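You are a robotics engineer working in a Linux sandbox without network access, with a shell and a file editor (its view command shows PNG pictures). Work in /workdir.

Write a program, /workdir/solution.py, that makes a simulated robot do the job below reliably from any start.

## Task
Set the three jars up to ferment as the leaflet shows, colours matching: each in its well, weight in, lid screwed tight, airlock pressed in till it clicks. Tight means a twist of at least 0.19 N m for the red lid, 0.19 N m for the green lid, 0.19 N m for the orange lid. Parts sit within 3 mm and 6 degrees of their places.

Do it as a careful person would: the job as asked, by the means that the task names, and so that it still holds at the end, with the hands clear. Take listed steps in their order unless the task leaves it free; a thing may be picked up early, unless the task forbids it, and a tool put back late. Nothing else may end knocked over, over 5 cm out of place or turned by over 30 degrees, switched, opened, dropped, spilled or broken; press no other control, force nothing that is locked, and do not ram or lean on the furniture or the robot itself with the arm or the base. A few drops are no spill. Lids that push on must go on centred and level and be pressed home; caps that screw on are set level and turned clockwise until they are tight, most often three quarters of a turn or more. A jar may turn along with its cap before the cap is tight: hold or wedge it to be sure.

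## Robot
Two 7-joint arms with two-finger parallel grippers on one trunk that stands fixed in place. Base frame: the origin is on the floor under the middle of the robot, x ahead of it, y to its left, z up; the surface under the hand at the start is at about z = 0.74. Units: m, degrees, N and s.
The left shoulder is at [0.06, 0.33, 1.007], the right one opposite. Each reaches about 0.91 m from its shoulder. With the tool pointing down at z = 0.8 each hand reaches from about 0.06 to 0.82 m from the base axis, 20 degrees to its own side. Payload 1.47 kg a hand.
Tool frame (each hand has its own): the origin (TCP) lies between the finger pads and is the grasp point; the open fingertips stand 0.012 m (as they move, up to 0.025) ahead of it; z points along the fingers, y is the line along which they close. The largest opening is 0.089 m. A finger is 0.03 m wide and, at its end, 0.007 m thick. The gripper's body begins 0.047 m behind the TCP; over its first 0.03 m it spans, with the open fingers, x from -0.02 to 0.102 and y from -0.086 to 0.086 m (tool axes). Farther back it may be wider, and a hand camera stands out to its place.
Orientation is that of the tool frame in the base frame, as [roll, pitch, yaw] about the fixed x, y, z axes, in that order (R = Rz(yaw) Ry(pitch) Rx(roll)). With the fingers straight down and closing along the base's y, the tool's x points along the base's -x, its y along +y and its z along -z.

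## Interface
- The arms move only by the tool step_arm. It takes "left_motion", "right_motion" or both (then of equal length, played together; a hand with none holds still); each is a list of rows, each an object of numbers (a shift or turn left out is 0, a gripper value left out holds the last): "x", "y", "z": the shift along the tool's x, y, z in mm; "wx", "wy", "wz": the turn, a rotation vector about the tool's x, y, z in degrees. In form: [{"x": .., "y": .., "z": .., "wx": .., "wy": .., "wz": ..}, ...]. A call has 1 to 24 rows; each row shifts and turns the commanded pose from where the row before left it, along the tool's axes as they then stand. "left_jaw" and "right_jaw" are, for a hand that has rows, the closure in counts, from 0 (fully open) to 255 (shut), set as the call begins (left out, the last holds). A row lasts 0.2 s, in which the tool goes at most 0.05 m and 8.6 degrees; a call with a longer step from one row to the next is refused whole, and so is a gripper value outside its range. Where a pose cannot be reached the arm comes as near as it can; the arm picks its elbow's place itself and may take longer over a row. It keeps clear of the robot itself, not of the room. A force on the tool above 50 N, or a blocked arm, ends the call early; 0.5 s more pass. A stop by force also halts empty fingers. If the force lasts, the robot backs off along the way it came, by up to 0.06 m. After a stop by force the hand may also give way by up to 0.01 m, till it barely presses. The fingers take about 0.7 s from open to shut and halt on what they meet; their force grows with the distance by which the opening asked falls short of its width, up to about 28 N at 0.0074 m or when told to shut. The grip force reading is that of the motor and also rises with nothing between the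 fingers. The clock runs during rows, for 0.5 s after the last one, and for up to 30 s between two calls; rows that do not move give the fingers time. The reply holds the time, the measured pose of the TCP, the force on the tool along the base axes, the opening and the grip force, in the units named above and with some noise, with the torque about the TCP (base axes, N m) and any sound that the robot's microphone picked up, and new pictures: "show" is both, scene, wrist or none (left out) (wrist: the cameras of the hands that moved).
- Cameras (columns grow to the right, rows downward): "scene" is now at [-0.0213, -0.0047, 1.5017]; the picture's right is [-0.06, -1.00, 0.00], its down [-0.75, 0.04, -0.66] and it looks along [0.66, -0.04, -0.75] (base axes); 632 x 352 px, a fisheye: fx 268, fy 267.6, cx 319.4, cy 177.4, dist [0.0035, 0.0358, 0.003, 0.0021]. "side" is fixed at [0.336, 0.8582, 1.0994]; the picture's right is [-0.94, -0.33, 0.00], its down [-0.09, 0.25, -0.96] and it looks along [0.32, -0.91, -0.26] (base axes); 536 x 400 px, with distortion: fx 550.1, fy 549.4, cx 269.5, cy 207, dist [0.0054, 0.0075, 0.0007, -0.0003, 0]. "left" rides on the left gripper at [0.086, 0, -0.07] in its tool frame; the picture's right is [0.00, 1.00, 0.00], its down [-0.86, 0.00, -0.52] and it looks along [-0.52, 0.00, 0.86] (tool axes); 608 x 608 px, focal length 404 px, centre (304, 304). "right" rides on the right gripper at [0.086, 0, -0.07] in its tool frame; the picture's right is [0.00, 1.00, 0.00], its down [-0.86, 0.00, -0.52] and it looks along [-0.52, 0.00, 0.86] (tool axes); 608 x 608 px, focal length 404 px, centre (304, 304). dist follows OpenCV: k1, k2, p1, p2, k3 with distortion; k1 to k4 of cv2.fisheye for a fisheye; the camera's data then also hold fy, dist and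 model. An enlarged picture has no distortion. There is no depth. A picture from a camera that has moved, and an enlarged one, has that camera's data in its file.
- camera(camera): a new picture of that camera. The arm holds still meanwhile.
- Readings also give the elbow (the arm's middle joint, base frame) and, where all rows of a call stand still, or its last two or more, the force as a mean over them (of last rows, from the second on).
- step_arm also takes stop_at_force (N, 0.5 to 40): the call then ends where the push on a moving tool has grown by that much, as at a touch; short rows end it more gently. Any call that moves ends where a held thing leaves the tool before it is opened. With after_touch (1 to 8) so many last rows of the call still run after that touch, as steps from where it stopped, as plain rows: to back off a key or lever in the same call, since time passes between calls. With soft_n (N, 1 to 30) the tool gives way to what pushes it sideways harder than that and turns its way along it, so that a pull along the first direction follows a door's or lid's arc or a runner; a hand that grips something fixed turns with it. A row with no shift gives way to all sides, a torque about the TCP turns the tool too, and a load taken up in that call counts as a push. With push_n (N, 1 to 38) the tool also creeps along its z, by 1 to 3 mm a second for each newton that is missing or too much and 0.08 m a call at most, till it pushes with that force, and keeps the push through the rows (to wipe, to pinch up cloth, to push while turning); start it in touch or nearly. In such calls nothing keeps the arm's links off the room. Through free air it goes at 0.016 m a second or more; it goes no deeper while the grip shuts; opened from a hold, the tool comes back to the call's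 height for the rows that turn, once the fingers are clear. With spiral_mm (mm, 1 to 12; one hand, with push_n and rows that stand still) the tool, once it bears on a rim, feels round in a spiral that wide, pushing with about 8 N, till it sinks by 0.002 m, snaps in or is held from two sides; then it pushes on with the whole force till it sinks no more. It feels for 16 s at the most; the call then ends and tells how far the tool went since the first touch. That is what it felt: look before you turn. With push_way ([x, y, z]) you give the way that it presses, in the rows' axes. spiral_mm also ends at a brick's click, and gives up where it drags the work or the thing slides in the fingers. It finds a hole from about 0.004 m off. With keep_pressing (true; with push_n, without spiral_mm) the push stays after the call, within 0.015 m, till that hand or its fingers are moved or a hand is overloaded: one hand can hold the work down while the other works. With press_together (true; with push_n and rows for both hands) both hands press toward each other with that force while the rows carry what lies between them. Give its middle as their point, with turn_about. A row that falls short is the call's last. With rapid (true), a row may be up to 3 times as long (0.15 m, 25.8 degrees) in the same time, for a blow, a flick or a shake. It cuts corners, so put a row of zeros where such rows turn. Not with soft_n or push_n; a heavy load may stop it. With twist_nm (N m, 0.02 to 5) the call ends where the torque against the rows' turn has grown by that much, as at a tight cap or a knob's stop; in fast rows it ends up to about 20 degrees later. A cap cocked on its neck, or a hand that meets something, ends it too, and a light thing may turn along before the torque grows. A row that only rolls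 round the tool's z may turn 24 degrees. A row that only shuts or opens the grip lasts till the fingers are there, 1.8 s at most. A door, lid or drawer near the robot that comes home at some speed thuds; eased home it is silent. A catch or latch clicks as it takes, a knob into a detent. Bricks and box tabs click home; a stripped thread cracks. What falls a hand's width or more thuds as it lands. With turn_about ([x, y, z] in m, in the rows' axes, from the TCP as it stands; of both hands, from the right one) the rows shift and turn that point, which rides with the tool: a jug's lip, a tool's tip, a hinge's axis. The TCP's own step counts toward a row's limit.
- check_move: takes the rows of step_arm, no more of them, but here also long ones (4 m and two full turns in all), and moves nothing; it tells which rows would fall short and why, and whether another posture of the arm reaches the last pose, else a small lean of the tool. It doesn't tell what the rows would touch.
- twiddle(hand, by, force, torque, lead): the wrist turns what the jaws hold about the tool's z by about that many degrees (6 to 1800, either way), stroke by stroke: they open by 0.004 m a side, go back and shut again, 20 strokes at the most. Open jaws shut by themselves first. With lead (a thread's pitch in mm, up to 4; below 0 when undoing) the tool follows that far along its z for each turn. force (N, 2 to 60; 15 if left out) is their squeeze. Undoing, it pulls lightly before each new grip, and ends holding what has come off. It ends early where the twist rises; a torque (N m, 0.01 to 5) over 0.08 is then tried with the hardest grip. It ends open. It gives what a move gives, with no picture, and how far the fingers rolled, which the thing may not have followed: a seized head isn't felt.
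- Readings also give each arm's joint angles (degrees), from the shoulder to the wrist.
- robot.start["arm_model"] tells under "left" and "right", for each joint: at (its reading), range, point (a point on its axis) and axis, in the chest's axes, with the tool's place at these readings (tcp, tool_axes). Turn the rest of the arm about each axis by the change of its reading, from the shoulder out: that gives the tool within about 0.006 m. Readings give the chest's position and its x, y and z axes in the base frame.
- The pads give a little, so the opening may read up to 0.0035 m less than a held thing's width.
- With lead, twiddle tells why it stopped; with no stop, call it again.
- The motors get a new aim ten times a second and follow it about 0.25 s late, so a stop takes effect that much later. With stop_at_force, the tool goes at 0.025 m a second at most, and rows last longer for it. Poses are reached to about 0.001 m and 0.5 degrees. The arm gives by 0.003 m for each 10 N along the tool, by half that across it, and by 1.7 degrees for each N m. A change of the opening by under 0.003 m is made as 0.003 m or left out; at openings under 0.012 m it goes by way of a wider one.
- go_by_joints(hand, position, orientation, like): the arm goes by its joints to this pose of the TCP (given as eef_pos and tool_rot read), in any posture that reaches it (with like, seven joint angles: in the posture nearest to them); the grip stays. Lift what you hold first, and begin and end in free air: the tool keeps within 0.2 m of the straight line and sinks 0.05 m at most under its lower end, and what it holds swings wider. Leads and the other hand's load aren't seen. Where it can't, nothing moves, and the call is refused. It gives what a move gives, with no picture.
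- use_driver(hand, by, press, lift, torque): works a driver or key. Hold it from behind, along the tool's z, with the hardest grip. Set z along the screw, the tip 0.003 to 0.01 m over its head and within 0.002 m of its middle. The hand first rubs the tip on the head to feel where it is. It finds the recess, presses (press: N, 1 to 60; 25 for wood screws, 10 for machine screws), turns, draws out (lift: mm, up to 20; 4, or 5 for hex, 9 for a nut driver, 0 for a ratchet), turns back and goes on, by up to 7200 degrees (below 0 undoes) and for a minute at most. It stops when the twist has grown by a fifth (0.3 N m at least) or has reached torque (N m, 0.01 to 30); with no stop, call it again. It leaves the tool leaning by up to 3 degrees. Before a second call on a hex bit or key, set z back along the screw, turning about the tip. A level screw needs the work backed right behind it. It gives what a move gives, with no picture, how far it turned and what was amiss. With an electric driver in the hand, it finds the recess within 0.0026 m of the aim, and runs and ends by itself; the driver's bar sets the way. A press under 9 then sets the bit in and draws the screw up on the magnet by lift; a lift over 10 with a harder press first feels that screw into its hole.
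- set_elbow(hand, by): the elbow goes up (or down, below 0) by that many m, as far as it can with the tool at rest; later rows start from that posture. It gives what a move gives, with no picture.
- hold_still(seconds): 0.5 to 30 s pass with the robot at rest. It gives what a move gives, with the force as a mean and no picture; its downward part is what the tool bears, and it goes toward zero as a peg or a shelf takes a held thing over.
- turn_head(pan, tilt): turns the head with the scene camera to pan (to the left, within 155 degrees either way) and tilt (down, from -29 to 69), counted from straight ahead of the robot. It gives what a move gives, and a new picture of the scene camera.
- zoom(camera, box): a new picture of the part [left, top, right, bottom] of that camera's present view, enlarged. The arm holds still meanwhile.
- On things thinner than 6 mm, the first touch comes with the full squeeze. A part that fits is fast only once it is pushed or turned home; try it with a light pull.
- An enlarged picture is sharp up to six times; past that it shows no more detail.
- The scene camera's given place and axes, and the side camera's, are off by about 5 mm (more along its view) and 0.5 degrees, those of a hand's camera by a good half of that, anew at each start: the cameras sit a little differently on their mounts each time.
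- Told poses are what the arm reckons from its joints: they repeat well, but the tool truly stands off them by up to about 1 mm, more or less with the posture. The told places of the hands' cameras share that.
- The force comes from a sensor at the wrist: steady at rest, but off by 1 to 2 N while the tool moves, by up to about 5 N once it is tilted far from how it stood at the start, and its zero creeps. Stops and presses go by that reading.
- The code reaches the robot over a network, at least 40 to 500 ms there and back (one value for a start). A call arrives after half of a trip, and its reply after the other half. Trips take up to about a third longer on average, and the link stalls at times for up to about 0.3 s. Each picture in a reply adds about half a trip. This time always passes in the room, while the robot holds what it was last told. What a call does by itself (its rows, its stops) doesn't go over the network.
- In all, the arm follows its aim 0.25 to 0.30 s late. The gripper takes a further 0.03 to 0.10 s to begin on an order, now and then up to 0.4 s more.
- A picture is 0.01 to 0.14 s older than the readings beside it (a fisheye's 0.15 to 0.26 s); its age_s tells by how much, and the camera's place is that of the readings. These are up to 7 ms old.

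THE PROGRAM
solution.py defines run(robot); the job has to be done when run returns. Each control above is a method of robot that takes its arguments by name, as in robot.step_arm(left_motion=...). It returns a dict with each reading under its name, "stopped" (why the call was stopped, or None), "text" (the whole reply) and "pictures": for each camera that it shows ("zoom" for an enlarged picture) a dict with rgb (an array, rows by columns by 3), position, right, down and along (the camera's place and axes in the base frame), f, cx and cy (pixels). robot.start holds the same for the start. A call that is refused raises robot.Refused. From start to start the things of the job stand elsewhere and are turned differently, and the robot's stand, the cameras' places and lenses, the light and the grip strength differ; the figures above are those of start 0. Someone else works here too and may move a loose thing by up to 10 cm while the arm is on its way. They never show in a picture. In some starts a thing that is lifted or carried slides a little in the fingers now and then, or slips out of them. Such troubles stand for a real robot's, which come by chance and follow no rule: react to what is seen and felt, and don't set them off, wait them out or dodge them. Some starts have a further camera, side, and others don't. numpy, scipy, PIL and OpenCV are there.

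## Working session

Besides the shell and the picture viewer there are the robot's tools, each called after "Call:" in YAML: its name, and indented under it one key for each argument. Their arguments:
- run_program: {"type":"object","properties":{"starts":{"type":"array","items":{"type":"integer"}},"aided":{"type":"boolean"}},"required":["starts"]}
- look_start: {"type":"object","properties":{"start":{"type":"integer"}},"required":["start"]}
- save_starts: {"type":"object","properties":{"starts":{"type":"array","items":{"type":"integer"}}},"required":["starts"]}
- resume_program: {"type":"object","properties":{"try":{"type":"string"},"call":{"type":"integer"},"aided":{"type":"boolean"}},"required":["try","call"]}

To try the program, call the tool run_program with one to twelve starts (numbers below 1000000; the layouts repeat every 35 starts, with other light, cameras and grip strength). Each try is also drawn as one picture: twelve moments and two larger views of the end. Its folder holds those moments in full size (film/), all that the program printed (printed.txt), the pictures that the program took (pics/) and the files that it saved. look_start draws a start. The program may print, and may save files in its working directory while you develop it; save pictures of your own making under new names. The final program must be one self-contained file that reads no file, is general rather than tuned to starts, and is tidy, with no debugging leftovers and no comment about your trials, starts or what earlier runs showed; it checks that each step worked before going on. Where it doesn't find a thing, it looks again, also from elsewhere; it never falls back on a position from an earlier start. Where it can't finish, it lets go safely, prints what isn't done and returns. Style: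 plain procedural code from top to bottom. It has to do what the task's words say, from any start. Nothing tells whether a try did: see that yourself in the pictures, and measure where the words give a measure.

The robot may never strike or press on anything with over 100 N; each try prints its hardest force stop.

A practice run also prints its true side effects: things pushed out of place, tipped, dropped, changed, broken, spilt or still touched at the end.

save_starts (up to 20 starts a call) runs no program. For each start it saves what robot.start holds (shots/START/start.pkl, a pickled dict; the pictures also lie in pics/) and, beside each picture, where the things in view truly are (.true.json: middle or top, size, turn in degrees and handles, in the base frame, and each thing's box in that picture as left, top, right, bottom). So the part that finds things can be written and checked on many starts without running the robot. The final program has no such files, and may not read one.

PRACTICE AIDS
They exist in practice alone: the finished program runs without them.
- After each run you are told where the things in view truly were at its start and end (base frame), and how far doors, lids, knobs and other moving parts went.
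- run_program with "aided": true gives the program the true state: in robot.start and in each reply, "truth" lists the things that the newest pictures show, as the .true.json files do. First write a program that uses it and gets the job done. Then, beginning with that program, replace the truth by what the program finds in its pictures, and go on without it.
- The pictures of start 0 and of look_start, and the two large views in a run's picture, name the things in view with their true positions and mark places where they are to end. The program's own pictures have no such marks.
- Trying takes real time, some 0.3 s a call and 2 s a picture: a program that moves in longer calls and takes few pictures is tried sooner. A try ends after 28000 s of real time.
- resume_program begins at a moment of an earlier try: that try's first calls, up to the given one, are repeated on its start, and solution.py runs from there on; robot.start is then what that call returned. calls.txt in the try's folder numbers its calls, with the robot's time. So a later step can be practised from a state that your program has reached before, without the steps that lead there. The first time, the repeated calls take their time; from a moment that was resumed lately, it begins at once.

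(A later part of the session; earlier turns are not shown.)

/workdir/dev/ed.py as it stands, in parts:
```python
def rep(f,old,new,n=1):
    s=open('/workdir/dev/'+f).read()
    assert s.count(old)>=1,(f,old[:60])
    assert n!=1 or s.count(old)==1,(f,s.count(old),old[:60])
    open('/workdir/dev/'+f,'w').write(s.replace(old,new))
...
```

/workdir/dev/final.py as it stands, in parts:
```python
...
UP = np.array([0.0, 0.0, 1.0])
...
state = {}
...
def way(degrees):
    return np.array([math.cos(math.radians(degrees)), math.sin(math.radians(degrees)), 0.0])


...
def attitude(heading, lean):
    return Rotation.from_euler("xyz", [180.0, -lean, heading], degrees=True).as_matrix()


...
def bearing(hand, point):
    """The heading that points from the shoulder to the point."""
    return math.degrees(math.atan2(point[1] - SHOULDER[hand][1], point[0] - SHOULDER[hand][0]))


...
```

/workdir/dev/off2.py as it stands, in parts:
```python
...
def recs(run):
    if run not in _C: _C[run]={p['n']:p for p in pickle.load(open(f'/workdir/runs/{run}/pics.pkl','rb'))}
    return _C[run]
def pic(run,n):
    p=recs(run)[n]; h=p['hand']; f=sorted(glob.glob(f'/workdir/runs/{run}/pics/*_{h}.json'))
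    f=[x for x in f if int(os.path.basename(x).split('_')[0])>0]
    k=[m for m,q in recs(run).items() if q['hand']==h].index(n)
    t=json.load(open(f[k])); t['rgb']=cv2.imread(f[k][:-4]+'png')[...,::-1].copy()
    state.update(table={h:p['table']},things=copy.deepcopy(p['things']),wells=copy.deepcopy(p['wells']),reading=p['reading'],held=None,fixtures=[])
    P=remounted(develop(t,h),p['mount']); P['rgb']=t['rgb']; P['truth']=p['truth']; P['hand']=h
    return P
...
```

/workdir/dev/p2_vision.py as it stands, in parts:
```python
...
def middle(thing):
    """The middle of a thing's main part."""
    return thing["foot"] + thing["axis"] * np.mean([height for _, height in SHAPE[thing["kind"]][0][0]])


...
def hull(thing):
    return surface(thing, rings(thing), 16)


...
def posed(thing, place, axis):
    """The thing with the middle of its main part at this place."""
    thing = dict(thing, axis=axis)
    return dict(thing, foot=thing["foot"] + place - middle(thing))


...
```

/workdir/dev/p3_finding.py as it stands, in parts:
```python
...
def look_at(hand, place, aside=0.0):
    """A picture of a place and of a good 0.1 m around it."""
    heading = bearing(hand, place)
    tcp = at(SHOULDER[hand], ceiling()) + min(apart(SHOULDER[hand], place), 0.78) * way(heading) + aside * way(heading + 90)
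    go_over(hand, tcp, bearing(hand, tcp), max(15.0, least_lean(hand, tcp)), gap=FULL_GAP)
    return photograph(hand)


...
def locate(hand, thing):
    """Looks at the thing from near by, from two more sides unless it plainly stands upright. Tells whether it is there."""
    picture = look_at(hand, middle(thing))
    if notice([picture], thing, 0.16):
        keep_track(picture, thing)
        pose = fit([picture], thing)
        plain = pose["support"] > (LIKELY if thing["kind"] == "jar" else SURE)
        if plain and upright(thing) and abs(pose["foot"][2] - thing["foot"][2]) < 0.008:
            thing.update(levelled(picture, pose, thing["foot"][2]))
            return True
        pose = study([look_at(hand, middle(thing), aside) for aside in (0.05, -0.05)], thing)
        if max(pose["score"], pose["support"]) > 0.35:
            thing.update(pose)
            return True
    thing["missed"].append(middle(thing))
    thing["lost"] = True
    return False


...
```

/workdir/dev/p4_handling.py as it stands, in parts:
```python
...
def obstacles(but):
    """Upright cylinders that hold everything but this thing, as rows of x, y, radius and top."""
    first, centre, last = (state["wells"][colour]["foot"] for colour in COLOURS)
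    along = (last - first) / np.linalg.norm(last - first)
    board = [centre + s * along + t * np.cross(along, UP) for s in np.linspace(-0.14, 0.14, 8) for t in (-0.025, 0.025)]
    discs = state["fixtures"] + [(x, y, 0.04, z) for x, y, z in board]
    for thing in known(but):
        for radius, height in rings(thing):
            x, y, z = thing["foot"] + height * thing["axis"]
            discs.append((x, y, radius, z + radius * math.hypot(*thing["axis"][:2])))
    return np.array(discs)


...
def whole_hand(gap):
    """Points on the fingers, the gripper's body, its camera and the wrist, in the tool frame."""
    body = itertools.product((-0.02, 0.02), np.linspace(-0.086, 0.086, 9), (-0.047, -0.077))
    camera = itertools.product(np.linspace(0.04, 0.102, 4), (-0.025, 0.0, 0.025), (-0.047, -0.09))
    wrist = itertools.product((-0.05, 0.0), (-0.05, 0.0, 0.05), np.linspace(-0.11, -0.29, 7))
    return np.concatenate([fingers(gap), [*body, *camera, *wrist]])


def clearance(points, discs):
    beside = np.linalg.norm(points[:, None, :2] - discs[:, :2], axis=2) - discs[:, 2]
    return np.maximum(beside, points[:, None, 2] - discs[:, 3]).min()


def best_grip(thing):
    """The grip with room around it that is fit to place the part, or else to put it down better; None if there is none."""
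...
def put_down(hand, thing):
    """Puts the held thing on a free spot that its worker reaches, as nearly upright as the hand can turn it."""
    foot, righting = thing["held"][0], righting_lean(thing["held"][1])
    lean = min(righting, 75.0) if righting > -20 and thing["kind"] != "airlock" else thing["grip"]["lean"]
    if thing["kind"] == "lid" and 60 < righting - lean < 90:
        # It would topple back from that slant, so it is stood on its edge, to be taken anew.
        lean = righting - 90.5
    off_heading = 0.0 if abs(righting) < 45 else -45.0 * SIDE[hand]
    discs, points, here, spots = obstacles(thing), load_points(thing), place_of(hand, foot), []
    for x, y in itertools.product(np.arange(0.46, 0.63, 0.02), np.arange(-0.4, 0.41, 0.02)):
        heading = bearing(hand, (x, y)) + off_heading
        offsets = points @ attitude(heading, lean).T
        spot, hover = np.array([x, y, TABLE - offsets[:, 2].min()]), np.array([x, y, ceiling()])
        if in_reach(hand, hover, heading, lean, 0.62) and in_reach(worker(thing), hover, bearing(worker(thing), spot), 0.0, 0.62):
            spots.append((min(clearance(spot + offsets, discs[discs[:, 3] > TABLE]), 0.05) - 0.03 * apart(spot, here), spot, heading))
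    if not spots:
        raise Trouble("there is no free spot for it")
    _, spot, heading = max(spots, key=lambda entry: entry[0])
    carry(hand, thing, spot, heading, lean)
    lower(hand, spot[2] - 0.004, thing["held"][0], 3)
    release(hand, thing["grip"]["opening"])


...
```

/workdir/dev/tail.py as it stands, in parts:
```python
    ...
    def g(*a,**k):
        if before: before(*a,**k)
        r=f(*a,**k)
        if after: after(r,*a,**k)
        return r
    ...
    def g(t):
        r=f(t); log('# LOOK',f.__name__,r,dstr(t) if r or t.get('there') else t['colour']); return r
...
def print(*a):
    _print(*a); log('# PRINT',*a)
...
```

```bash
cd /workdir/dev; cat p5_steps.py; cat build.sh drops.py
```

```text
# ------------------------------------------------------------------------------------- the steps

# Each step is a look, which tells whether the part is as it should be, and the work that gets it there.
ATTEMPTS = 8
# The twist that a lid is given, well over the 0.19 N m that it needs, and the push that keeps its jar from turning along.
TWIST, HOLD_DOWN = 0.27, 15.0
# The opening that frees a weight's knob and still fits into a jar's mouth.
MOUTH_GAP = 0.0168
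LID_DOWN = RIM - 0.012


def jar_of(thing):
    return state["things"]["jar", thing["colour"]]


def sight_jar(picture, jar):
    """Tells whether the open jar stands in its well, and notes just where."""
    mouth = refind(picture, dict(jar, kind="mouth", foot=at(well_of(jar), TABLE + WELL_FLOOR), axis=UP), 0.02)
    if mouth["score"] < 0.35 or mouth["support"] < LIKELY or abs(mouth["foot"][2] - TABLE - WELL_FLOOR) > 0.005:
        return False
    jar.update(foot=levelled(picture, mouth, TABLE + WELL_FLOOR)["foot"], axis=UP, lost=False)
    return True


def jar_is_set(jar):
    picture = overlook(worker(jar), well_of(jar))
    if sight_jar(picture, jar):
        return True
    ring = refind(picture, state["wells"][jar["colour"]], 0.012)
    if ring["support"] > 0.8:
        state["wells"][jar["colour"]].update(levelled(picture, ring, TABLE + BOARD_TOP))
    return False


def set_jar(jar):
    hand, floor = fetch(jar), TABLE + WELL_FLOOR
    seat(hand, jar, well_of(jar), TABLE + BOARD_TOP + 0.008, (floor - 0.004, floor + 0.012), 0.003, 7.0)
    release(hand, FULL_GAP)


def weight_is_in(weight):
    jar = jar_of(weight)
    picture = overlook(worker(weight), jar["foot"])
    if not sight_jar(picture, jar):
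        raise Trouble("its jar is not seen in its well")
    pose = refind(picture, dict(weight, foot=jar["foot"] + VEG_TOP * UP, axis=UP), 0.008)
    weight["there"] = pose["score"] > 0.65 and pose["support"] > LIKELY
    if weight["there"]:
        weight.update(foot=levelled(picture, pose, jar["foot"][2] + VEG_TOP)["foot"], axis=UP, lost=False)
    return weight["there"] and apart(weight["foot"], jar["foot"]) < (0.0016 if weight.get("shifts", 0) < 2 else 0.0023)


def knob_depth(lean):
    """The lowest height of the TCP at which the fingers can open inside a jar's mouth."""
    return RIM + 0.0045 + 0.015 * math.sin(math.radians(lean))


def centre_weight(hand, weight, jar):
    """Shifts a weight inside its jar: with the rim between the fingers, the back of the inner one pushes the knob."""
    off, radial, gap = weight["foot"] - jar["foot"], bearing(hand, jar["foot"]), 0.026
    turn = (math.degrees(math.atan2(off[1], off[0])) - radial) % 180 - 90
    for share, lean in itertools.product(np.linspace(1, 0, 7), range(10)):
        heading = radial + share * turn
        outward = way(heading + 90) * np.sign(off @ way(heading + 90))
        by_knob, by_wall = (jar["foot"] + (radius + gap / 2) * outward for radius in (KNOB_WIDTH / 2 + 0.007, 0.0185))
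        if in_reach(hand, at(by_wall, ceiling()), heading, lean, 0.640):
            break
    tip, top = fingertip(gap), jar["foot"][2] + VEG_TOP + WEIGHT_HEIGHT
    go_over(hand, at(by_knob - attitude(heading, lean) @ tip, ceiling()), heading, lean, gap=gap)
    if lower(hand, top + 0.004, tip, 3) > top + 0.006:
        raise Trouble("the fingers met something")
    move(hand, at(by_wall, top + 0.004), point=tip, step=0.002, free=False)
    depth = lower(hand, top - 0.004, tip, 6, step=0.002)
    if depth < top - 0.0015:
        move(hand, at(by_knob, depth), point=tip, step=0.001, free=False)
        move(hand, at((by_knob + by_wall) / 2, depth), point=tip, step=0.001, free=False)
        weight["shifts"] = weight.get("shifts", 0) + 1
    release(hand, gap, RIM + 0.02)


def put_weight_in(weight):
    jar = jar_of(weight)
    if weight["there"]:
        return centre_weight(worker(weight), weight, jar)
    hand = fetch(weight)
    foot, axis = weight["held"]
    home = max(jar["foot"][2] + VEG_TOP + 0.0005, knob_depth(righting_lean(axis)) + foot @ axis)
    seat(hand, weight, jar["foot"], RIM + 0.006, (home, home + 0.005), 0.001)
    release(hand, MOUTH_GAP, RIM + 0.02)


def sight_lid(picture, lid):
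    """Tells whether the lid is on its jar, and notes how it sits."""
    poses = [dict(lid, foot=at(jar_of(lid)["foot"], z), axis=UP) for z in (LID_DOWN, LID_DOWN + 0.006, RIM)]
    pose = search([picture], poses, grid(0.025, 0.001))
    if pose["score"] < 0.55:
        return False
    lid.update(fit([picture], pose, across(UP)), lost=False)
    return lid["support"] > LIKELY


def lid_is_tight(lid):
    jar = jar_of(lid)
    picture = overlook(worker(lid), jar["foot"])
    lid["there"] = sight_lid(picture, lid)
    if not lid["there"] and not sight_jar(picture, jar):
        raise Trouble("its jar is not seen in its well")
    return lid["there"] and lid.get("twisted", False) and lid["foot"][2] < LID_DOWN + 0.003 and upright(lid)


def regrip(hand, point, place, heading):
    """Lets go of the lid and takes it anew at this heading. Gives the force and twist that are read with no load."""
    set_gap(hand, 0.074)
    move(hand, place, heading, point=point, turn=8.4)
    call("hold_still", seconds=0.8)
    zero = load(hand, point)
    if abs(set_gap(hand, 0.0) - 2 * LID_RADIUS) > 0.004:
        raise Trouble("the fingers did not close on it")
    return zero


def tighten(hand, point, place):
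    """Presses the jar into its well, so that it holds, and turns the lid on in small steps. Tells whether it got tight."""
    zero = regrip(hand, point, place, bearing(hand, place) + 25)
    move(hand, place - 0.01 * UP, point=point, step=0.003, free=False)
    twists, tight = [], False
    while not tight and len(twists) < 16:
        give = GIVE * ((load(hand, point) - zero)[:3] - HOLD_DOWN * UP)
        goal = np.clip(place_of(hand, point) + give, place - [0.008, 0.008, 0.02], place + 0.008)
        move(hand, goal, state[hand]["heading"] - 3.5, point=point, turn=2.0, free=False)
        twists.append((load(hand, point) - zero)[3])
        tight = sum(twists[-2:]) / 2 >= TWIST
    move(hand, place, state[hand]["heading"] + 0.5, point=point, step=0.003, free=False)
    return tight or np.median(twists[-7:]) >= TWIST - 0.03


def screw_on(hand, lid, place):
    """Turns the lid clockwise in strokes, pressing lightly, until it stops and can be tightened."""
    point, radial = STANDING["lid"][0], bearing(hand, place)
    for _ in range(12):
        regrip(hand, point, place, radial + 45)
        move(hand, place - 0.0035 * UP, point=point, step=0.002, free=False)
        stopped = move(hand, place - 0.0045 * UP, radial - 45, point=point, free=False, twist_nm=0.1)["stopped"]
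        move(hand, place, point=point, free=False)
        if stopped and tighten(hand, point, place):
            lid["twisted"] = True
            return
    raise Trouble("it does not get tight")


def screw_lid_on(lid):
    hand, jar = worker(lid), jar_of(lid)
    lid["twisted"] = False
    if lid["there"] and upright(lid) and lid["foot"][2] < RIM - 0.004:
        place, lean = lid["foot"], needed_lean(lid)
        heading = bearing(hand, place) + 45
        go_over(hand, at(place - attitude(heading, lean) @ STANDING["lid"][0], ceiling()), heading, lean, gap=0.074)
        if lower(hand, LID_DOWN, STANDING["lid"][0], 6) > LID_DOWN + 0.003:
            raise Trouble("the fingers met something")
    else:
        fetch(lid, lid["there"])
        place = place_of(hand, seat(hand, lid, jar["foot"], RIM + 0.005, (LID_DOWN + 0.001, RIM - 0.0035), 0.0012))
        lid.update(as_held(hand, lid))
        state["held"] = None
    screw_on(hand, lid, at(place, LID_DOWN))
    release(hand, 0.080)


def airlock_is_home(airlock):
    lid = state["things"]["lid", airlock["colour"]]
    state["top"] = LID_DOWN + 0.012 + AIRLOCK_HEIGHT
    picture = overlook(worker(airlock), lid["foot"])
    hole = project(picture, lid["foot"] + LID_HEIGHT * UP + grid(0.006, 0.001))
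    airlock["there"] = sample(picture["shows"][airlock["colour"]], hole[None]).mean() > 0.7
    if airlock["there"]:
        airlock.update(foot=lid["foot"] + 0.004 * UP, axis=UP, lost=False)
    elif sight_lid(picture, lid):
        lid.update(levelled(picture, lid, LID_DOWN))
    else:
        raise Trouble("its lid is not seen on the jar")
    return airlock["there"] and airlock.get("clicked", False)


def press_airlock_in(airlock):
    """Puts the airlock into its grommet and presses it home; one that stands in it already gets a harder push from above."""
    hand, lid, clicks = worker(airlock), state["things"]["lid", airlock["colour"]], state["clicks"]
    if airlock["there"]:
        heading, lean = bearing(hand, lid["foot"]), least_lean(hand, at(lid["foot"], ceiling()))
        corner, cap = fingertip(0.0) - [0.015 * min(1.0, lean / 3), 0.0, 0.0], airlock["foot"] + AIRLOCK_HEIGHT * UP
        go_over(hand, at(cap - attitude(heading, lean) @ corner, ceiling()), heading, lean, gap=0.0)
        lower(hand, cap[2] - 0.008, corner, 3, step=0.002)
        most, gap = 42.0, 0.0
    else:
        fetch(airlock)
        seat(hand, airlock, lid["foot"], LID_DOWN + LID_HEIGHT + 0.005, (LID_DOWN + 0.007, LID_DOWN + 0.012), 0.003, 11.0)
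        most, gap = 22.0, airlock["grip"]["opening"]
    if state["clicks"] == clicks:
        call("hold_still", seconds=0.5)
        press(hand, load(hand), most, 0.05)
    airlock["clicked"] = state["clicks"] > clicks
    release(hand, gap)


STEPS = (
    ("jar", ("orange", "green", "red"), jar_is_set, set_jar, "is not in its well"),
    ("weight", ("red", "green", "orange"), weight_is_in, put_weight_in, "is not in its jar"),
    ("lid", ("red", "green", "orange"), lid_is_tight, screw_lid_on, "is not screwed tight"),
    ("airlock", ("red", "green", "orange"), airlock_is_home, press_airlock_in, "is not pressed in"),
)


def complete(thing, is_done, work):
    """Looks and works in turn until the part is as it should be."""
    troubled = False
    for attempt in range(ATTEMPTS + 1):
        try:
            if troubled:
                recover()
            troubled = False
            if is_done(thing):
                thing["placed"] = True
                return
            if attempt < ATTEMPTS:
                work(thing)
        except Trouble as trouble:
            print(f"The {thing['colour']} {thing['kind']}: {trouble}.")
            troubled = True
    if troubled:
        recover()
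    raise Trouble(f"the {thing['colour']} {thing['kind']} could not be placed")


def withdraw():
    for hand in SIDE:
        try:
            park(hand)
        except Trouble as trouble:
            print(f"The {hand} hand could not be parked: {trouble}.")


def run(robot):
    state.update(robot=robot, reading=robot.start, hand="left", held=None, clicks=0, top=RIM + 0.008, table={}, fixtures=[])
    state["head shift"], state["mount"] = np.zeros(3), {hand: np.zeros(6) for hand in SIDE}
    state["wells"] = {colour: new_thing("well", colour) for colour in COLOURS}
    state["things"] = {(kind, colour): new_thing(kind, colour)
                       for kind in ("lid", "airlock", "weight", "jar") for colour in COLOURS[::-1]}
    try:
        for hand in ("right", "left"):
            swing_to(hand, parking(hand), bearing(hand, parking(hand)), 0.0)
        survey()
        for hand in ("right", "left"):
            calibrate(hand)
        stand = [thing["foot"] for thing in known() if thing["kind"] == "airlock"]
        state["fixtures"] += [(x, y, 0.045, TABLE + BOARD_TOP) for x, y, _ in stand]
        for kind, colours, is_done, work, _ in STEPS:
            for colour in colours:
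                complete(state["things"][kind, colour], is_done, work)
            withdraw()
    except Trouble as trouble:
        print(f"Stopping: {trouble}.")
        withdraw()
    left = [f"the {colour} {kind} {fault}" for kind, colours, _, _, fault in STEPS for colour in colours
            if not state["things"][kind, colour]["placed"]]
    print("Not done: " + "; ".join(left) + "." if left else "All three jars are set up.")
#!/bin/bash
cd /workdir/dev
cat p1_motion.py p2_vision.py p3_finding.py p4_handling.py p5_steps.py > final.py
if [ "$1" = final ]; then cp final.py ../solution.py; else cat final.py logger.py tail.py $@ > ../solution.py; fi
python3 -m py_compile ../solution.py && wc -l ../solution.py

# ---- development only: lets parts fall, to test the recovery
PLAN={}
def plan(robot,tumble=('weight','lid'),mid=('airlock','airlock'),jar=0.3):
    global RNG
    RNG=np.random.default_rng(int(abs(np.sum(robot.start['left_joint angles'])*1000+robot.start['pictures']['left']['rgb'].sum()))%2**31)
    for k in tumble: PLAN[k,COLOURS[RNG.integers(3)]]='tumble'
    for k in mid+(('jar',) if RNG.random()<jar else ()): PLAN[k,COLOURS[RNG.integers(3)]]='mid'
    log('# PLAN',PLAN)
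_travel=travel
def travel(hand,goal,heading,lean,height,point=TCP,**o):
    t=state['held']; how=t and PLAN.pop((t['kind'],t['colour']),None)
    if not how: return _travel(hand,goal,heading,lean,height,point,**o)
    a=state[hand]; p=place_of(hand,point)
    if how=='mid':
        s=RNG.uniform(0.1,0.8); d=goal-p
        move(hand,p+s*d,a['heading']+s*(heading-a['heading']),a['lean']+s*(lean-a['lean']),point,**o)
        move(hand,p+s*d+0.06*d/np.linalg.norm(d),point=point,gap=min(FULL_GAP,t['grip']['width']+0.02),free=False,**o)
    else:
        move(hand,p+0.02*UP,point=point)
        try: move(hand,p+0.02*UP,a['heading'],-35 if RNG.random()<0.3 else 60,point)
        except Trouble: pass
        call('step_arm',**{f'{hand}_motion':[{'wy':float(RNG.choice([-8,8]))}]*2+[{'z':0.0}],f'{hand}_jaw':int(255*(1-(t['grip']['width']+0.025)/FULL_GAP))})
        follow_reading(hand,1.0); state[hand]['lean']=-float(reading(hand,'tool_rot')[1])
    log('# FORCED DROP',how,t['colour'],t['kind'])
    raise Trouble('it slipped out of the fingers')
_run0=_run
def _run(robot):
    plan(robot); _run0(robot)
```

```bash
cd /workdir/dev; ./build.sh final; cat off2.py; cat h.sh; cat logger.py | head -80; cat tail.py; ls ../; ls ../tries 2>/dev/null | tail -20
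```

```text
1319 ../solution.py
import sys,time,collections,pickle,os,json,glob,copy; sys.path.insert(0,'/workdir/dev')
for f in ('p1_motion','p2_vision','p3_finding','p4_handling','p5_steps'): exec(open(f'/workdir/dev/{f}.py').read())
from data import sheet,JN
np.set_printoptions(precision=4,suppress=True,linewidth=200)
_C={}
def recs(run):
    if run not in _C: _C[run]={p['n']:p for p in pickle.load(open(f'/workdir/runs/{run}/pics.pkl','rb'))}
    return _C[run]
def pic(run,n):
    p=recs(run)[n]; h=p['hand']; f=sorted(glob.glob(f'/workdir/runs/{run}/pics/*_{h}.json'))
    f=[x for x in f if int(os.path.basename(x).split('_')[0])>0]
    k=[m for m,q in recs(run).items() if q['hand']==h].index(n)
    t=json.load(open(f[k])); t['rgb']=cv2.imread(f[k][:-4]+'png')[...,::-1].copy()
    state.update(table={h:p['table']},things=copy.deepcopy(p['things']),wells=copy.deepcopy(p['wells']),reading=p['reading'],held=None,fixtures=[])
    P=remounted(develop(t,h),p['mount']); P['rgb']=t['rgb']; P['truth']=p['truth']; P['hand']=h
    return P
def draw(P,things,gain=1.3,parts=None):
    im=cv2.convertScaleAbs(P['rgb'],alpha=gain)
    for t in things:
        for prof,_ in parts or SHAPE[t['kind']]:
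            h=cv2.convexHull(np.round((project(P,surface(t,prof))-0.5)*16).astype(np.int32)); cv2.polylines(im,[h],True,(255,255,0),1,cv2.LINE_AA,4)
    return im
def tru(P,kind,c,near=None):
    name={'jar':JN.get(c),'mouth':JN.get(c),'weight':'glass weight'}.get(kind) or f'{c} {kind}'
    L=[t for t in P['truth'] if t['name']==name]
    if near is not None: L.sort(key=lambda t:apart(t['centre'],near))
    return L and dict(new_thing(kind,c),foot=at(L[0]['centre'],L[0]['foot_top_z'][0]),tilt=L[0]['tilt'],centre=np.array(L[0]['centre']))
def tagged(run,pat):
    import re
    out=[];n=None
    for l in open(f'/workdir/runs/{run}/log.txt'):
        if l.startswith('  PIC'): n=int(l.split()[1])
        elif re.search(pat,l): out.append(n)
    return out
#!/bin/bash
# headline log of a run
grep -E '^#' /workdir/runs/$1/log.txt | grep -vE "${2:-XXXX}" | sed -E 's/([ \[-])0\./\1./g; s/ +/ /g; s/^# //; s/true tilt/tt/' | cut -c1-${3:-150}


# ---- development only
import pickle, os
np.set_printoptions(precision=4,suppress=True,linewidth=200)
LOGF=open('log.txt','w'); PICS=[]
def log(*a): LOGF.write(' '.join(map(str,a))+'\n'); LOGF.flush()
class Proxy:
    def __init__(s,r): s.r=r; s.start=r.start; s.Refused=r.Refused; s.n=0; s.truth=r.start.get('truth')
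    def __getattr__(s,name):
        def f(**kw):
            s.n+=1
            try: r=getattr(s.r,name)(**kw)
            except Exception as e: log(s.n,name,'REFUSED',e); raise
            if r.get('truth'): s.truth=r['truth']
            h=kw.get('hand') or ('left' if 'left_motion' in kw else 'right' if 'right_motion' in kw else None)
            ex=[l[:260].replace("the commanded pose now lies on the row's line, as far along as the tool got",'') for l in r['text'].split('\n') if not l.startswith(('left_','right_','chest','head','t:','stops so far')) and 'joints allow' not in l and 'times; it has' not in l]
            j=lambda v:' '.join(map(str,v))
            if h and h+'_eef_pos' in r: log(s.n,r['t'],h[0],j(r[h+'_eef_pos']),'|',j(r[h+'_tool_rot']),'F',j(r[h+'_contact_force']),'T',j(r[h+'_wrist_torque']),'g',r[h+'_finger_gap'],'q',j(int(x) for x in r[h+'_joint angles']),*ex)
            elif name!='camera': log(s.n,name,*ex)
            return r
        return f
def true(name,near=None):
    c=[t for t in state['robot'].truth if t['name']==name]
    if near is not None: c.sort(key=lambda t:apart(t['centre'],near))
    return c[0]
def logtruth(*names):
    for t in state['robot'].truth:
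        if any(n in t['name'] for n in names): log('   TRUE',t['name'],t['centre'],t['yaw'],t['tilt'],t['foot_top_z'])


JN={'red':'beet jar','green':'bean jar','orange':'carrot jar'}
import copy, time
def tstr(thing):
    T=state['robot'].truth
    if not T: return ''
    k=thing['kind']; name={'jar':JN[thing['colour']],'mouth':JN[thing['colour']],'weight':'glass weight'}.get(k) or f"{thing['colour']} {k}"
    c=sorted([t for t in T if t['name']==name],key=lambda t:apart(t['centre'],thing['foot']))
    if not c: return 'TRUE unseen'
    H={'jar':0.108,'mouth':0.108,'weight':0.022,'lid':0.020,'airlock':0.083}[k]
    return f"err {np.round((thing['foot']+thing['axis']*H/2-c[0]['centre'])*1000,1)} true tilt {c[0]['tilt']} z {c[0]['foot_top_z'][0]}"
def dstr(t):
    return f"{t['colour']} {t['kind']} {np.round(t['foot'],4)} tilt {math.degrees(math.acos(min(1,t['axis'][2]))):.1f} sc {t.get('score',0):.2f} sup {t.get('support',0):.2f} "+(tstr(t) if t['kind']!='well' else '')
def hook(name,after=None,before=None):
    f=globals()[name]
    def g(*a,**k):
        if before: before(*a,**k)
        r=f(*a,**k)
        if after: after(r,*a,**k)
        return r
    globals()[name]=g
def keep(r,hand):
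    PICS.append(dict(n=state['robot'].n,fixtures=list(state['fixtures']),top=state['top'],hand=hand,mount=state['mount'][hand].copy(),table=state['table'][hand],truth=state['robot'].truth,things=copy.deepcopy(state['things']),wells=copy.deepcopy(state['wells']),reading={k:v for k,v in state['reading'].items() if k.startswith(hand)}))
    log('  PIC',state['robot'].n,hand)
hook('photograph',keep)
hook('survey',lambda r:[log('# survey',dstr(t),'LOST'*t['lost']) for t in [*state['wells'].values(),*state['things'].values()]])
hook('calibrate',lambda r,h:(log('# mount',h,np.round(state['mount'][h]*1000,1),'shift',state['head shift'],[w['foot'] for w in state['wells'].values()]),logtruth('board') if state['robot'].truth else 0))
hook('locate',lambda r,h,t:log('# locate',h,r,dstr(t)))
hook('study',lambda r,p,t:log('# study',dstr(r),r['axis']))
hook('pick',lambda r,t,g:log('# picked',dstr(t)),lambda t,g:log('# grip',t['colour'],t['kind'],g['hand'],'off %.0f lean %.0f cost %.0f'%(g['heading']-bearing(g['hand'],g['tcp']),g['lean'],g['cost']),'direct' if g['direct'] else 'RELAY'))
_fit=fit; SUP=[]
def fit(*a,**k):
    r=_fit(*a,**k); SUP.append(r['support']); return r
hook('inspect',lambda r,h,t:log('# inspect',np.round(r[0]*1000,1),'lean %.1f best %.2f'%(r[1],max(SUP)),tstr(as_held(h,t))),lambda h,t:SUP.clear())
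hook('put_down',lambda r,h,t:log('# put down',dstr(t)))
hook('recover',None,lambda:log('# RECOVER'))
hook('tighten',lambda r,*a:log('# tighten',r,np.round((np.array(TW[2::2])-TW[0])[:,3],2).tolist(),'F',np.round((TW[-1]-TW[0])[:3],1)),lambda *a:TW.clear())
TW=[]
hook('load',lambda r,*a:TW.append(r))
hook('press',lambda r,h,z,m,d:log('# press',m,'clicks',state['clicks'],np.round((TW[-1]-z)[:3],1),len(TW),'z %.4f'%place_of(h)[2]),lambda *a:TW.clear())
hook('refind',lambda r,p,t,*a:log('  refind',dstr(r)) if t['kind']!='well' else 0)
def _look(f):
    def g(t):
        r=f(t); log('# LOOK',f.__name__,r,dstr(t) if r or t.get('there') else t['colour']); return r
    return g
STEPS=tuple((k,c,_look(a),b,e) for k,c,a,b,e in STEPS)
_print=print
def print(*a):
    _print(*a); log('# PRINT',*a)
_run=run
def run(robot):
    t0=time.time()
    try: _run(Proxy(robot))
    except Exception as e:
        import traceback; _print('CRASH',repr(e)[:300],[(f.name,f.lineno) for f in traceback.extract_tb(e.__traceback__)][-6:])
    finally:
        pickle.dump(PICS,open('pics.pkl','wb')); _print('calls',state['robot'].n,'t',state['reading']['t'],'real %.0f cpu %.0f'%(time.time()-t0,time.process_time()))
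__pycache__
dev
log.txt
pics
runs
shots
solution.py
start0
```

```bash
cd /workdir/dev; ls ../runs | tail -40; ./h.sh 026_start48 'survey|inspect|mount' | tail -40
```

```text
011_start6
012_start1
012_start2
012_start4
012_start7
013_start0
013_start2
013_start5
014_start2
015_start0
015_start10
015_start16
015_start17
015_start5
015_start9
016_start0
017_start17
018_start0
019_start0
020_start0
021_start36
021_start38
021_start39
021_start41
021_start42
021_start43
021_start46
021_start47
024_start47
025_start47
026_start12
026_start35
026_start40
026_start43
026_start48
026_start49
026_start50
026_start53
026_start77
026_start89
study green airlock [ .6343 -.1965 .7535] tilt 88.0 sc .37 sup .55 err [ 1.1 -.7 -1. ] tt 88 z .734 [-.1735 .9842 .0349]
locate right True green airlock [ .6343 -.1965 .7535] tilt 88.0 sc .37 sup .55 err [ 1.1 -.7 -1. ] tt 88 z .734
grip green airlock right off 82 lean -20 cost 195 direct
PRINT The green airlock: the fingers met something.
RECOVER
LOOK airlock_is_home False green
study green airlock [ .634 -.1974 .7517] tilt 88.0 sc .36 sup .59 err [ .8 -1.5 -2.9] tt 88 z .734 [-.1735 .9842 .0349]
locate right True green airlock [ .634 -.1974 .7517] tilt 88.0 sc .36 sup .59 err [ .8 -1.5 -2.9] tt 88 z .734
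grip green airlock right off 82 lean -20 cost 229 direct
PRINT The green airlock: the fingers met something.
RECOVER
LOOK airlock_is_home False green
study green airlock [ .6334 -.1972 .751 ] tilt 88.0 sc .37 sup .57 err [ .2 -1.3 -3.6] tt 88 z .734 [-.1735 .9842 .0349]
locate right True green airlock [ .6334 -.1972 .751 ] tilt 88.0 sc .37 sup .57 err [ .2 -1.3 -3.6] tt 88 z .734
grip green airlock right off 82 lean -20 cost 262 direct
PRINT The green airlock: the fingers met something.
RECOVER
PRINT The green airlock: its lid is not seen on the jar.
RECOVER
LOOK airlock_is_home False green
study green airlock [ .634 -.1971 .7529] tilt 88.0 sc .39 sup .58 err [ .8 -1.2 -1.6] tt 88 z .734 [-.1735 .9842 .0349]
locate right True green airlock [ .634 -.1971 .7529] tilt 88.0 sc .39 sup .58 err [ .8 -1.2 -1.6] tt 88 z .734
grip green airlock right off 82 lean -20 cost 285 direct
PRINT The green airlock: the fingers met something.
RECOVER
LOOK airlock_is_home False green
study green airlock [ .6318 -.1959 .7519] tilt 88.0 sc .48 sup .69 err [-1.4 -. -2.6] tt 88 z .734 [-.1735 .9842 .0349]
locate left True green airlock [ .6318 -.1959 .7519] tilt 88.0 sc .48 sup .69 err [-1.4 -. -2.6] tt 88 z .734
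grip green airlock left off 140 lean -20 cost 303 RELAY
PRINT The green airlock: the fingers met something.
RECOVER
LOOK airlock_is_home False green
study green airlock [ .6342 -.1969 .7532] tilt 88.0 sc .36 sup .54 err [ 1. -1.1 -1.3] tt 88 z .734 [-.1735 .9842 .0349]
locate right True green airlock [ .6342 -.1969 .7532] tilt 88.0 sc .36 sup .54 err [ 1. -1.1 -1.3] tt 88 z .734
grip green airlock right off 82 lean -20 cost 315 direct
PRINT The green airlock: the fingers met something.
RECOVER
LOOK airlock_is_home False green
PRINT Stopping: the green airlock could not be placed.
PRINT Not done: the green airlock is not pressed in; the orange airlock is not pressed in.
```

```bash
cd /workdir/dev; ./h.sh 026_start50 'survey|inspect|mount' | sed -n '20,90p'
```

```text
LOOK weight_is_in False red
locate left True red weight [.5032 .2988 .74 ] tilt .0 sc .91 sup 1.00 err [ .2 -.2 -. ] tt 0 z .74
grip red weight left off 4 lean 5 cost 0 direct
picked red weight [.503 .2987 .74 ] tilt .0 sc .91 sup 1.00 err [ . .7 -. ] tt 0 z .74
FORCED DROP tumble red weight
PRINT The red weight: it slipped out of the fingers.
RECOVER
LOOK weight_is_in False red
locate left True red weight [.5111 .2959 .74 ] tilt .0 sc .93 sup .99 err [ 1.1 -.1 -. ] tt 0 z .74
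grip red weight left off 4 lean 5 cost 0 direct
picked red weight [.5106 .296 .74 ] tilt .0 sc .93 sup .99 err [ .6 -. -. ] tt 0 z .74
LOOK weight_is_in True red weight [.7199 .0569 .818 ] tilt .0 sc .93 sup .99 err [-.1 -.1 . ] tt 0 z .818
LOOK weight_is_in False green
locate right True green weight [.6134 .0571 .74 ] tilt .0 sc .93 sup 1.00 err [ .4 .1 -. ] tt 0 z .74
grip green weight right off 145 lean 5 cost 15 direct
picked green weight [.6128 .0564 .74 ] tilt .0 sc .93 sup 1.00 err [-.2 -.6 -. ] tt 0 z .74
LOOK weight_is_in True green weight [ .7209 -.048 .818 ] tilt .0 sc .93 sup 1.00 err [.9 1. . ] tt 0 z .818
LOOK weight_is_in False orange
locate right True orange weight [.4813 .1835 .74 ] tilt .0 sc .93 sup 1.00 err [ .3 .5 -. ] tt 0 z .74
grip orange weight right off -6 lean 0 cost 1 direct
picked orange weight [.4811 .1839 .74 ] tilt .0 sc .93 sup 1.00 err [ .1 .9 -. ] tt 0 z .74
LOOK weight_is_in True orange weight [ .7236 -.1531 .818 ] tilt .0 sc .93 sup 1.00 err [ .6 -.1 . ] tt 0 z .818
LOOK lid_is_tight False red
locate right True red lid [ .4571 -.3393 .74 ] tilt .0 sc .85 sup .85 err [ .1 -.3 . ] tt 0 z .74
grip red lid right off 1 lean 23 cost 0 direct
picked red lid [ .4576 -.3387 .74 ] tilt .0 sc .85 sup .85 err [.6 .3 . ] tt 0 z .74
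FORCED DROP tumble red lid
PRINT The red lid: it slipped out of the fingers.
RECOVER
LOOK lid_is_tight False red
study red lid [ .5509 -.3395 .7596] tilt 180.0 sc .57 sup .39 err [ 99.9 .5 -67.4] tt 37 z .785 [ . . -1.]
locate right True red lid [ .5509 -.3395 .7596] tilt 180.0 sc .57 sup .39 err [ 99.9 .5 -67.4] tt 37 z .785
grip red lid right off -74 lean -20 cost 154 RELAY
picked red lid [ .5509 -.3395 .7596] tilt 180.0 sc .57 sup .39 err [-.1 -.5 -.4] tt 180 z .74
put down red lid [ .5227 -.3833 .7839] tilt 84.5 sc .57 sup .39 err [-38.6 -13. 34.9] tt 180 z .74
study red lid [ .5692 -.3648 .7593] tilt 180.0 sc .58 sup .36 err [ .2 -.8 -.7] tt 180 z .74 [ . . -1.]
locate right True red lid [ .5692 -.3648 .7593] tilt 180.0 sc .58 sup .36 err [ .2 -.8 -.7] tt 180 z .74
grip red lid right off -26 lean -20 cost 152 RELAY
picked red lid [ .5691 -.3646 .7593] tilt 180.0 sc .58 sup .36 err [ .1 -.6 -.7] tt 180 z .74
put down red lid [ .5204 -.3801 .7715] tilt 85.1 sc .58 sup .36 err [-36.8 -10.9 22.4] tt 180 z .74
study red lid [ .566 -.3643 .7598] tilt 180.0 sc .57 sup .36 err [ 1. -1.3 -.2] tt 180 z .74 [ . . -1.]
locate right True red lid [ .566 -.3643 .7598] tilt 180.0 sc .57 sup .36 err [ 1. -1.3 -.2] tt 180 z .74
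grip red lid right off -41 lean -20 cost 150 RELAY
picked red lid [ .5659 -.3645 .7598] tilt 180.0 sc .57 sup .36 err [ .9 -.5 -.2] tt 179 z .74
PRINT The red lid: it slipped out of the fingers.
RECOVER
LOOK lid_is_tight False red
study red lid [ .5909 -.3645 .7596] tilt 180.0 sc .56 sup .34 err [-.1 -.5 -.4] tt 180 z .74 [ . . -1.]
locate right True red lid [ .5909 -.3645 .7596] tilt 180.0 sc .56 sup .34 err [-.1 -.5 -.4] tt 180 z .74
grip red lid right off -11 lean -10 cost 150 RELAY
picked red lid [ .5916 -.3643 .7596] tilt 180.0 sc .56 sup .34 err [ .6 -.3 -.4] tt 180 z .74
put down red lid [ .5403 -.4001 .7712] tilt 95.0 sc .56 sup .34 err [-2.7 7.9 .3] tt 90 z .735
study red lid [ .5553 -.3998 .7691] tilt 90.1 sc .66 sup .47 err [-3.8 -3.8 -.9] tt 90 z .735 [-.804 -.5946 -.0017]
locate right True red lid [ .5553 -.3998 .7691] tilt 90.1 sc .66 sup .47 err [-3.8 -3.8 -.9] tt 90 z .735
grip red lid right off -135 lean -20 cost 129 RELAY
picked red lid [ .5553 -.3996 .7691] tilt 90.1 sc .66 sup .47 err [-3.7 -2.6 -.9] tt 90 z .734
put down red lid [ .5202 -.4002 .7519] tilt .2 sc .66 sup .47 err [-.9 -1.2 11.9] tt 180 z .74
study red lid [ .5212 -.4002 .7596] tilt 180.0 sc .57 sup .39 err [ .2 -1.2 -.4] tt 180 z .74 [ . . -1.]
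locate right True red lid [ .5212 -.4002 .7596] tilt 180.0 sc .57 sup .39 err [ .2 -1.2 -.4] tt 180 z .74
grip red lid right off -6 lean -20 cost 146 RELAY
picked red lid [ .5211 -.3997 .7596] tilt 180.0 sc .57 sup .39 err [ .1 -.7 -.4] tt 180 z .74
put down red lid [ .521 -.4002 .7717] tilt 85.1 sc .57 sup .39 err [-38. -11.3 22.5] tt 180 z .74
study red lid [ .5673 -.3839 .7592] tilt 180.0 sc .58 sup .38 err [ .3 -.9 -.8] tt 180 z .74 [ . . -1.]
locate right True red lid [ .5673 -.3839 .7592] tilt 180.0 sc .58 sup .38 err [ .3 -.9 -.8] tt 180 z .74
grip red lid right off -9 lean -20 cost 147 RELAY
picked red lid [ .5667 -.3836 .7592] tilt 180.0 sc .58 sup .38 err [-.3 -.6 -.8] tt 179 z .74
put down red lid [ .5399 -.399 .7899] tilt 85.1 sc .58 sup .38 err [1. .9 .7] tt 85 z .759
PRINT The red lid: there is no good grip on it.
RECOVER
LOOK lid_is_tight False red
study red lid [ .5929 -.3581 .7596] tilt 180.0 sc .57 sup .37 err [ 45.9 35.9 -40.4] tt 85 z .759 [ . . -1.]
```

```bash
cd /workdir/dev; cat ed.py; python3 - <<'E'
from ed import *
rep('p4_handling.py','''    board = [centre + s * along + t * np.cross(along, UP) for s in np.linspace(-0.14, 0.14, 8) for t in (-0.025, 0.025)]
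    discs = state["fixtures"] + [(x, y, 0.04, z) for x, y, z in board]
''','''    board = [(s, 0.0, 0.056) for s in np.linspace(-0.115, 0.115, 11)] + list(itertools.product((-0.149, 0.149), (-0.034, 0.034), [0.024]))
    discs = state["fixtures"] + [(*(centre + s * along + t * np.cross(along, UP))[:2], radius, centre[2]) for s, t, radius in board]
''')
rep('p3_finding.py','''    picture = look_at(hand, middle(thing))
    if notice''','''    picture, before = look_at(hand, middle(thing)), thing["axis"]
    if notice''')
rep('p3_finding.py','''        if max(pose["score"], pose["support"]) > 0.35:
''','''        if thing["kind"] == "lid" and abs(before[2]) < 0.3 and pose["axis"] @ before < -0.7:
            # On its edge a lid looks much the same both ways round, so it is taken to face as it did.
            pose = posed(pose, middle(pose), -pose["axis"])
        if max(pose["score"], pose["support"]) > 0.35:
''')
E
cat > t32.py <<'E'
from off2 import *
def setup(run,n):
    P=pic(run,n); p=recs(run)[n]; state['fixtures']=p['fixtures']; state['top']=p['top']; return P
def show(t):
    t0=time.time(); g=best_grip(t)
    if not g: print('none'); return
    axes=attitude(g['heading'],g['lean']); d=obstacles(t); d=d[d[:,3]>hull(t)[:,2].min()+0.003]
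    print(g['hand'],'off %.0f'%(g['heading']-bearing(g['hand'],g['tcp'])),'lean',g['lean'],'w',g['width'],'cost %.0f'%g['cost'],g['direct'],'room %.4f'%clearance(g['tcp']+whole_hand(g['opening'])@axes.T,d),g['tcp'],'%.1fs'%(time.time()-t0))
if __name__=='__main__':
    P=setup('026_start48',545); t=state['things']['airlock','green']; t['tried']=[]; print(t['foot'],t['axis'],[w['foot'] for w in state['wells'].values()]); show(t)
    for run in ('026_start12','026_start40'):
        n=max(recs(run)); P=setup(run,n)
        for k,t in state['things'].items():
            if k[0]=='jar': print(run,k,t['foot'],t['axis'],t['lost'],t['placed'])
E
python3 t32.py; ./h.sh 026_start12 'survey|inspect|mount' | head -30;  ./h.sh 026_start40 'survey|inspect|mount' | head -30
```

```text
def rep(f,old,new,n=1):
    s=open('/workdir/dev/'+f).read()
    assert s.count(old)>=1,(f,old[:60])
    assert n!=1 or s.count(old)==1,(f,s.count(old),old[:60])
    open('/workdir/dev/'+f,'w').write(s.replace(old,new))
def repdef(f,name,new):
    import re
    s=open('/workdir/dev/'+f).read()
    i=s.index(f'def {name}('); m=re.search(r'\n\n\n(?=\S)',s[i:]); j=i+m.start() if m else len(s.rstrip('\n'))
    open('/workdir/dev/'+f,'w').write(s[:i]+new.strip('\n')+s[j:])
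[ 0.6344 -0.1974  0.754 ] [-0.1735  0.9842  0.0349] [array([0.6929, 0.0626, 0.768 ]), array([ 0.6978, -0.0425,  0.768 ]), array([ 0.7027, -0.1475,  0.768 ])]
right off -7 lean 60.0 w 0.083 cost 296 False room 0.0023 [ 0.6247 -0.157   0.7633] 0.1s
026_start12 ('jar', 'orange') [ 0.6836 -0.1558  0.748 ] [0. 0. 1.] False True
026_start12 ('jar', 'green') [ 0.6831 -0.0501  0.748 ] [0. 0. 1.] False True
026_start12 ('jar', 'red') [0.8807 0.2275 0.7794] [ 0.9589 -0.2627 -0.1074] False False
026_start40 ('jar', 'orange') [ 0.683  -0.1575  0.748 ] [0. 0. 1.] False True
026_start40 ('jar', 'green') [0.6996 0.1415 0.74  ] [0. 0. 1.] True False
026_start40 ('jar', 'red') [0.8675 0.2176 0.74  ] [0. 0. 1.] False False
PLAN {('weight', 'red'): 'tumble', ('lid', 'red'): 'tumble', ('airlock', 'green'): 'mid'}
LOOK jar_is_set False orange
locate left True orange jar [.8259 .1081 .74 ] tilt .0 sc .77 sup .54 err [-1.1 .1 . ] tt 0 z .74
grip orange jar left off 1 lean 27 cost 2 direct
picked orange jar [.8259 .108 .74 ] tilt .0 sc .77 sup .54 err [-1.1 1. . ] tt 0 z .74
press 7.0 clicks 0 [-1.7 1.4 7.6] 3 z .8255
LOOK jar_is_set True orange jar [ .6836 -.1558 .748 ] tilt .0 sc .77 sup .54 err [-1.4 .2 . ] tt 0 z .748
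LOOK jar_is_set False green
locate left True green jar [.6364 .4094 .74 ] tilt .0 sc .69 sup .47 err [-.6 .4 -. ] tt 0 z .74
grip green jar left off 7 lean 15 cost 1 direct
picked green jar [.6364 .4091 .74 ] tilt .0 sc .69 sup .47 err [-.6 .1 -. ] tt 0 z .74
press 7.0 clicks 0 [-1.5 .3 7.5] 3 z .8266
LOOK jar_is_set True green jar [ .6831 -.0501 .748 ] tilt .0 sc .69 sup .47 err [-.9 -.1 . ] tt 0 z .748
LOOK jar_is_set False red
locate left True red jar [.8759 .27 .74 ] tilt .0 sc .66 sup .47 err [-.1 -. . ] tt 0 z .74
grip red jar left off 4 lean 30 cost 5 direct
picked red jar [.8758 .2704 .74 ] tilt .0 sc .66 sup .47 err [-.2 .4 . ] tt 0 z .74
PRINT The red jar: it slipped out of the fingers.
RECOVER
LOOK jar_is_set False red
study red jar [.881 .2285 .78 ] tilt 96.3 sc .52 sup .41 err [-3.4 .8 2. ] tt 90 z .728 [ .9561 -.2719 -.1095]
locate left True red jar [.881 .2285 .78 ] tilt 96.3 sc .52 sup .41 err [-3.4 .8 2. ] tt 90 z .728
PRINT The red jar: it is out of reach.
RECOVER
LOOK jar_is_set False red
study red jar [.881 .2281 .7804] tilt 96.3 sc .52 sup .37 err [-3.4 .7 2.5] tt 90 z .728 [ .9573 -.2675 -.1097]
locate left True red jar [.881 .2281 .7804] tilt 96.3 sc .52 sup .37 err [-3.4 .7 2.5] tt 90 z .728
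PRINT The red jar: it is out of reach.
RECOVER
LOOK jar_is_set False red
PLAN {('weight', 'orange'): 'tumble', ('lid', 'orange'): 'tumble', ('airlock', 'green'): 'mid', ('jar', 'green'): 'mid'}
LOOK jar_is_set False orange
locate left True orange jar [.6753 .183 .74 ] tilt .0 sc .76 sup .68 err [-.7 -3. . ] tt 0 z .74
grip orange jar left off -2 lean 22 cost 0 direct
picked orange jar [.6754 .1833 .74 ] tilt .0 sc .76 sup .68 err [ .4 -1.7 . ] tt 0 z .74
press 7.0 clicks 0 [.6 .7 7.4] 3 z .8266
LOOK jar_is_set True orange jar [ .683 -.1575 .748 ] tilt .0 sc .76 sup .68 err [-1. -2.5 . ] tt 0 z .748
LOOK jar_is_set False green
locate left True green jar [.7142 .3256 .74 ] tilt .0 sc .73 sup .58 err [ .2 -2.4 . ] tt 0 z .74
grip green jar left off 0 lean 15 cost 0 direct
picked green jar [.7143 .3255 .74 ] tilt .0 sc .73 sup .58 err [ .3 -2.5 . ] tt 0 z .74
FORCED DROP mid green jar
PRINT The green jar: it slipped out of the fingers.
RECOVER
LOOK jar_is_set False green
locate left False green jar [.6996 .1415 .74 ] tilt .0 sc .73 sup .58 err [ 387.6 -173.5 22. ] tt 90 z .728
PRINT The green jar: it is nowhere to be seen.
RECOVER
LOOK jar_is_set False green
PRINT The green jar: it is nowhere to be seen.
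RECOVER
LOOK jar_is_set False green
PRINT The green jar: it is nowhere to be seen.
RECOVER
LOOK jar_is_set False green
PRINT The green jar: it is nowhere to be seen.
RECOVER
LOOK jar_is_set False green
PRINT The green jar: it is nowhere to be seen.
RECOVER
```

```bash
cd /workdir/dev; python3 - <<'E'
from ed import *
rep('p4_handling.py','''    if thing["kind"] == "lid" and 60 < righting - lean < 90:
        # It would topple back from that slant, so it is stood on its edge, to be taken anew.
''','''    if {"jar": 20, "lid": 60}.get(thing["kind"], 90) < righting - lean < 90:
        # It would topple from that slant, so it is laid on its side, to be taken anew.
''')
E
cat > t33.py <<'E'
from t32 import *
P=setup('026_start12',max(recs('026_start12'))); t=state['things']['jar','red']; show(t)
t0=dict(t)
for x,y in ((0.93,0.21),(0.85,0.3),(0.7,0.3),(0.5,0.3),(0.31,0.31),(0.55,0.1)):
  for h in range(0,360,45):
    t.update(posed(t,np.array([x,y,0.7715]),way(h))); print(x,y,h,end=': '); show(t)
E
python3 t33.py
```

```text
left off -8 lean 60.0 w 0.0625 cost 148 False room 0.0677 [0.9382 0.2117 0.773 ] 0.0s
0.93 0.21 0: none
0.93 0.21 45: Traceback (most recent call last):
  File "/workdir/dev/t33.py", line 6, in <module>
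    t.update(posed(t,np.array([x,y,0.7715]),way(h))); print(x,y,h,end=': '); show(t)
                                                                             ~~~~^^^
  File "/workdir/dev/t32.py", line 5, in show
    t0=time.time(); g=best_grip(t)
                      ~~~~~~~~~^^^
  File "<string>", line 89, in best_grip
ValueError: math domain error
```

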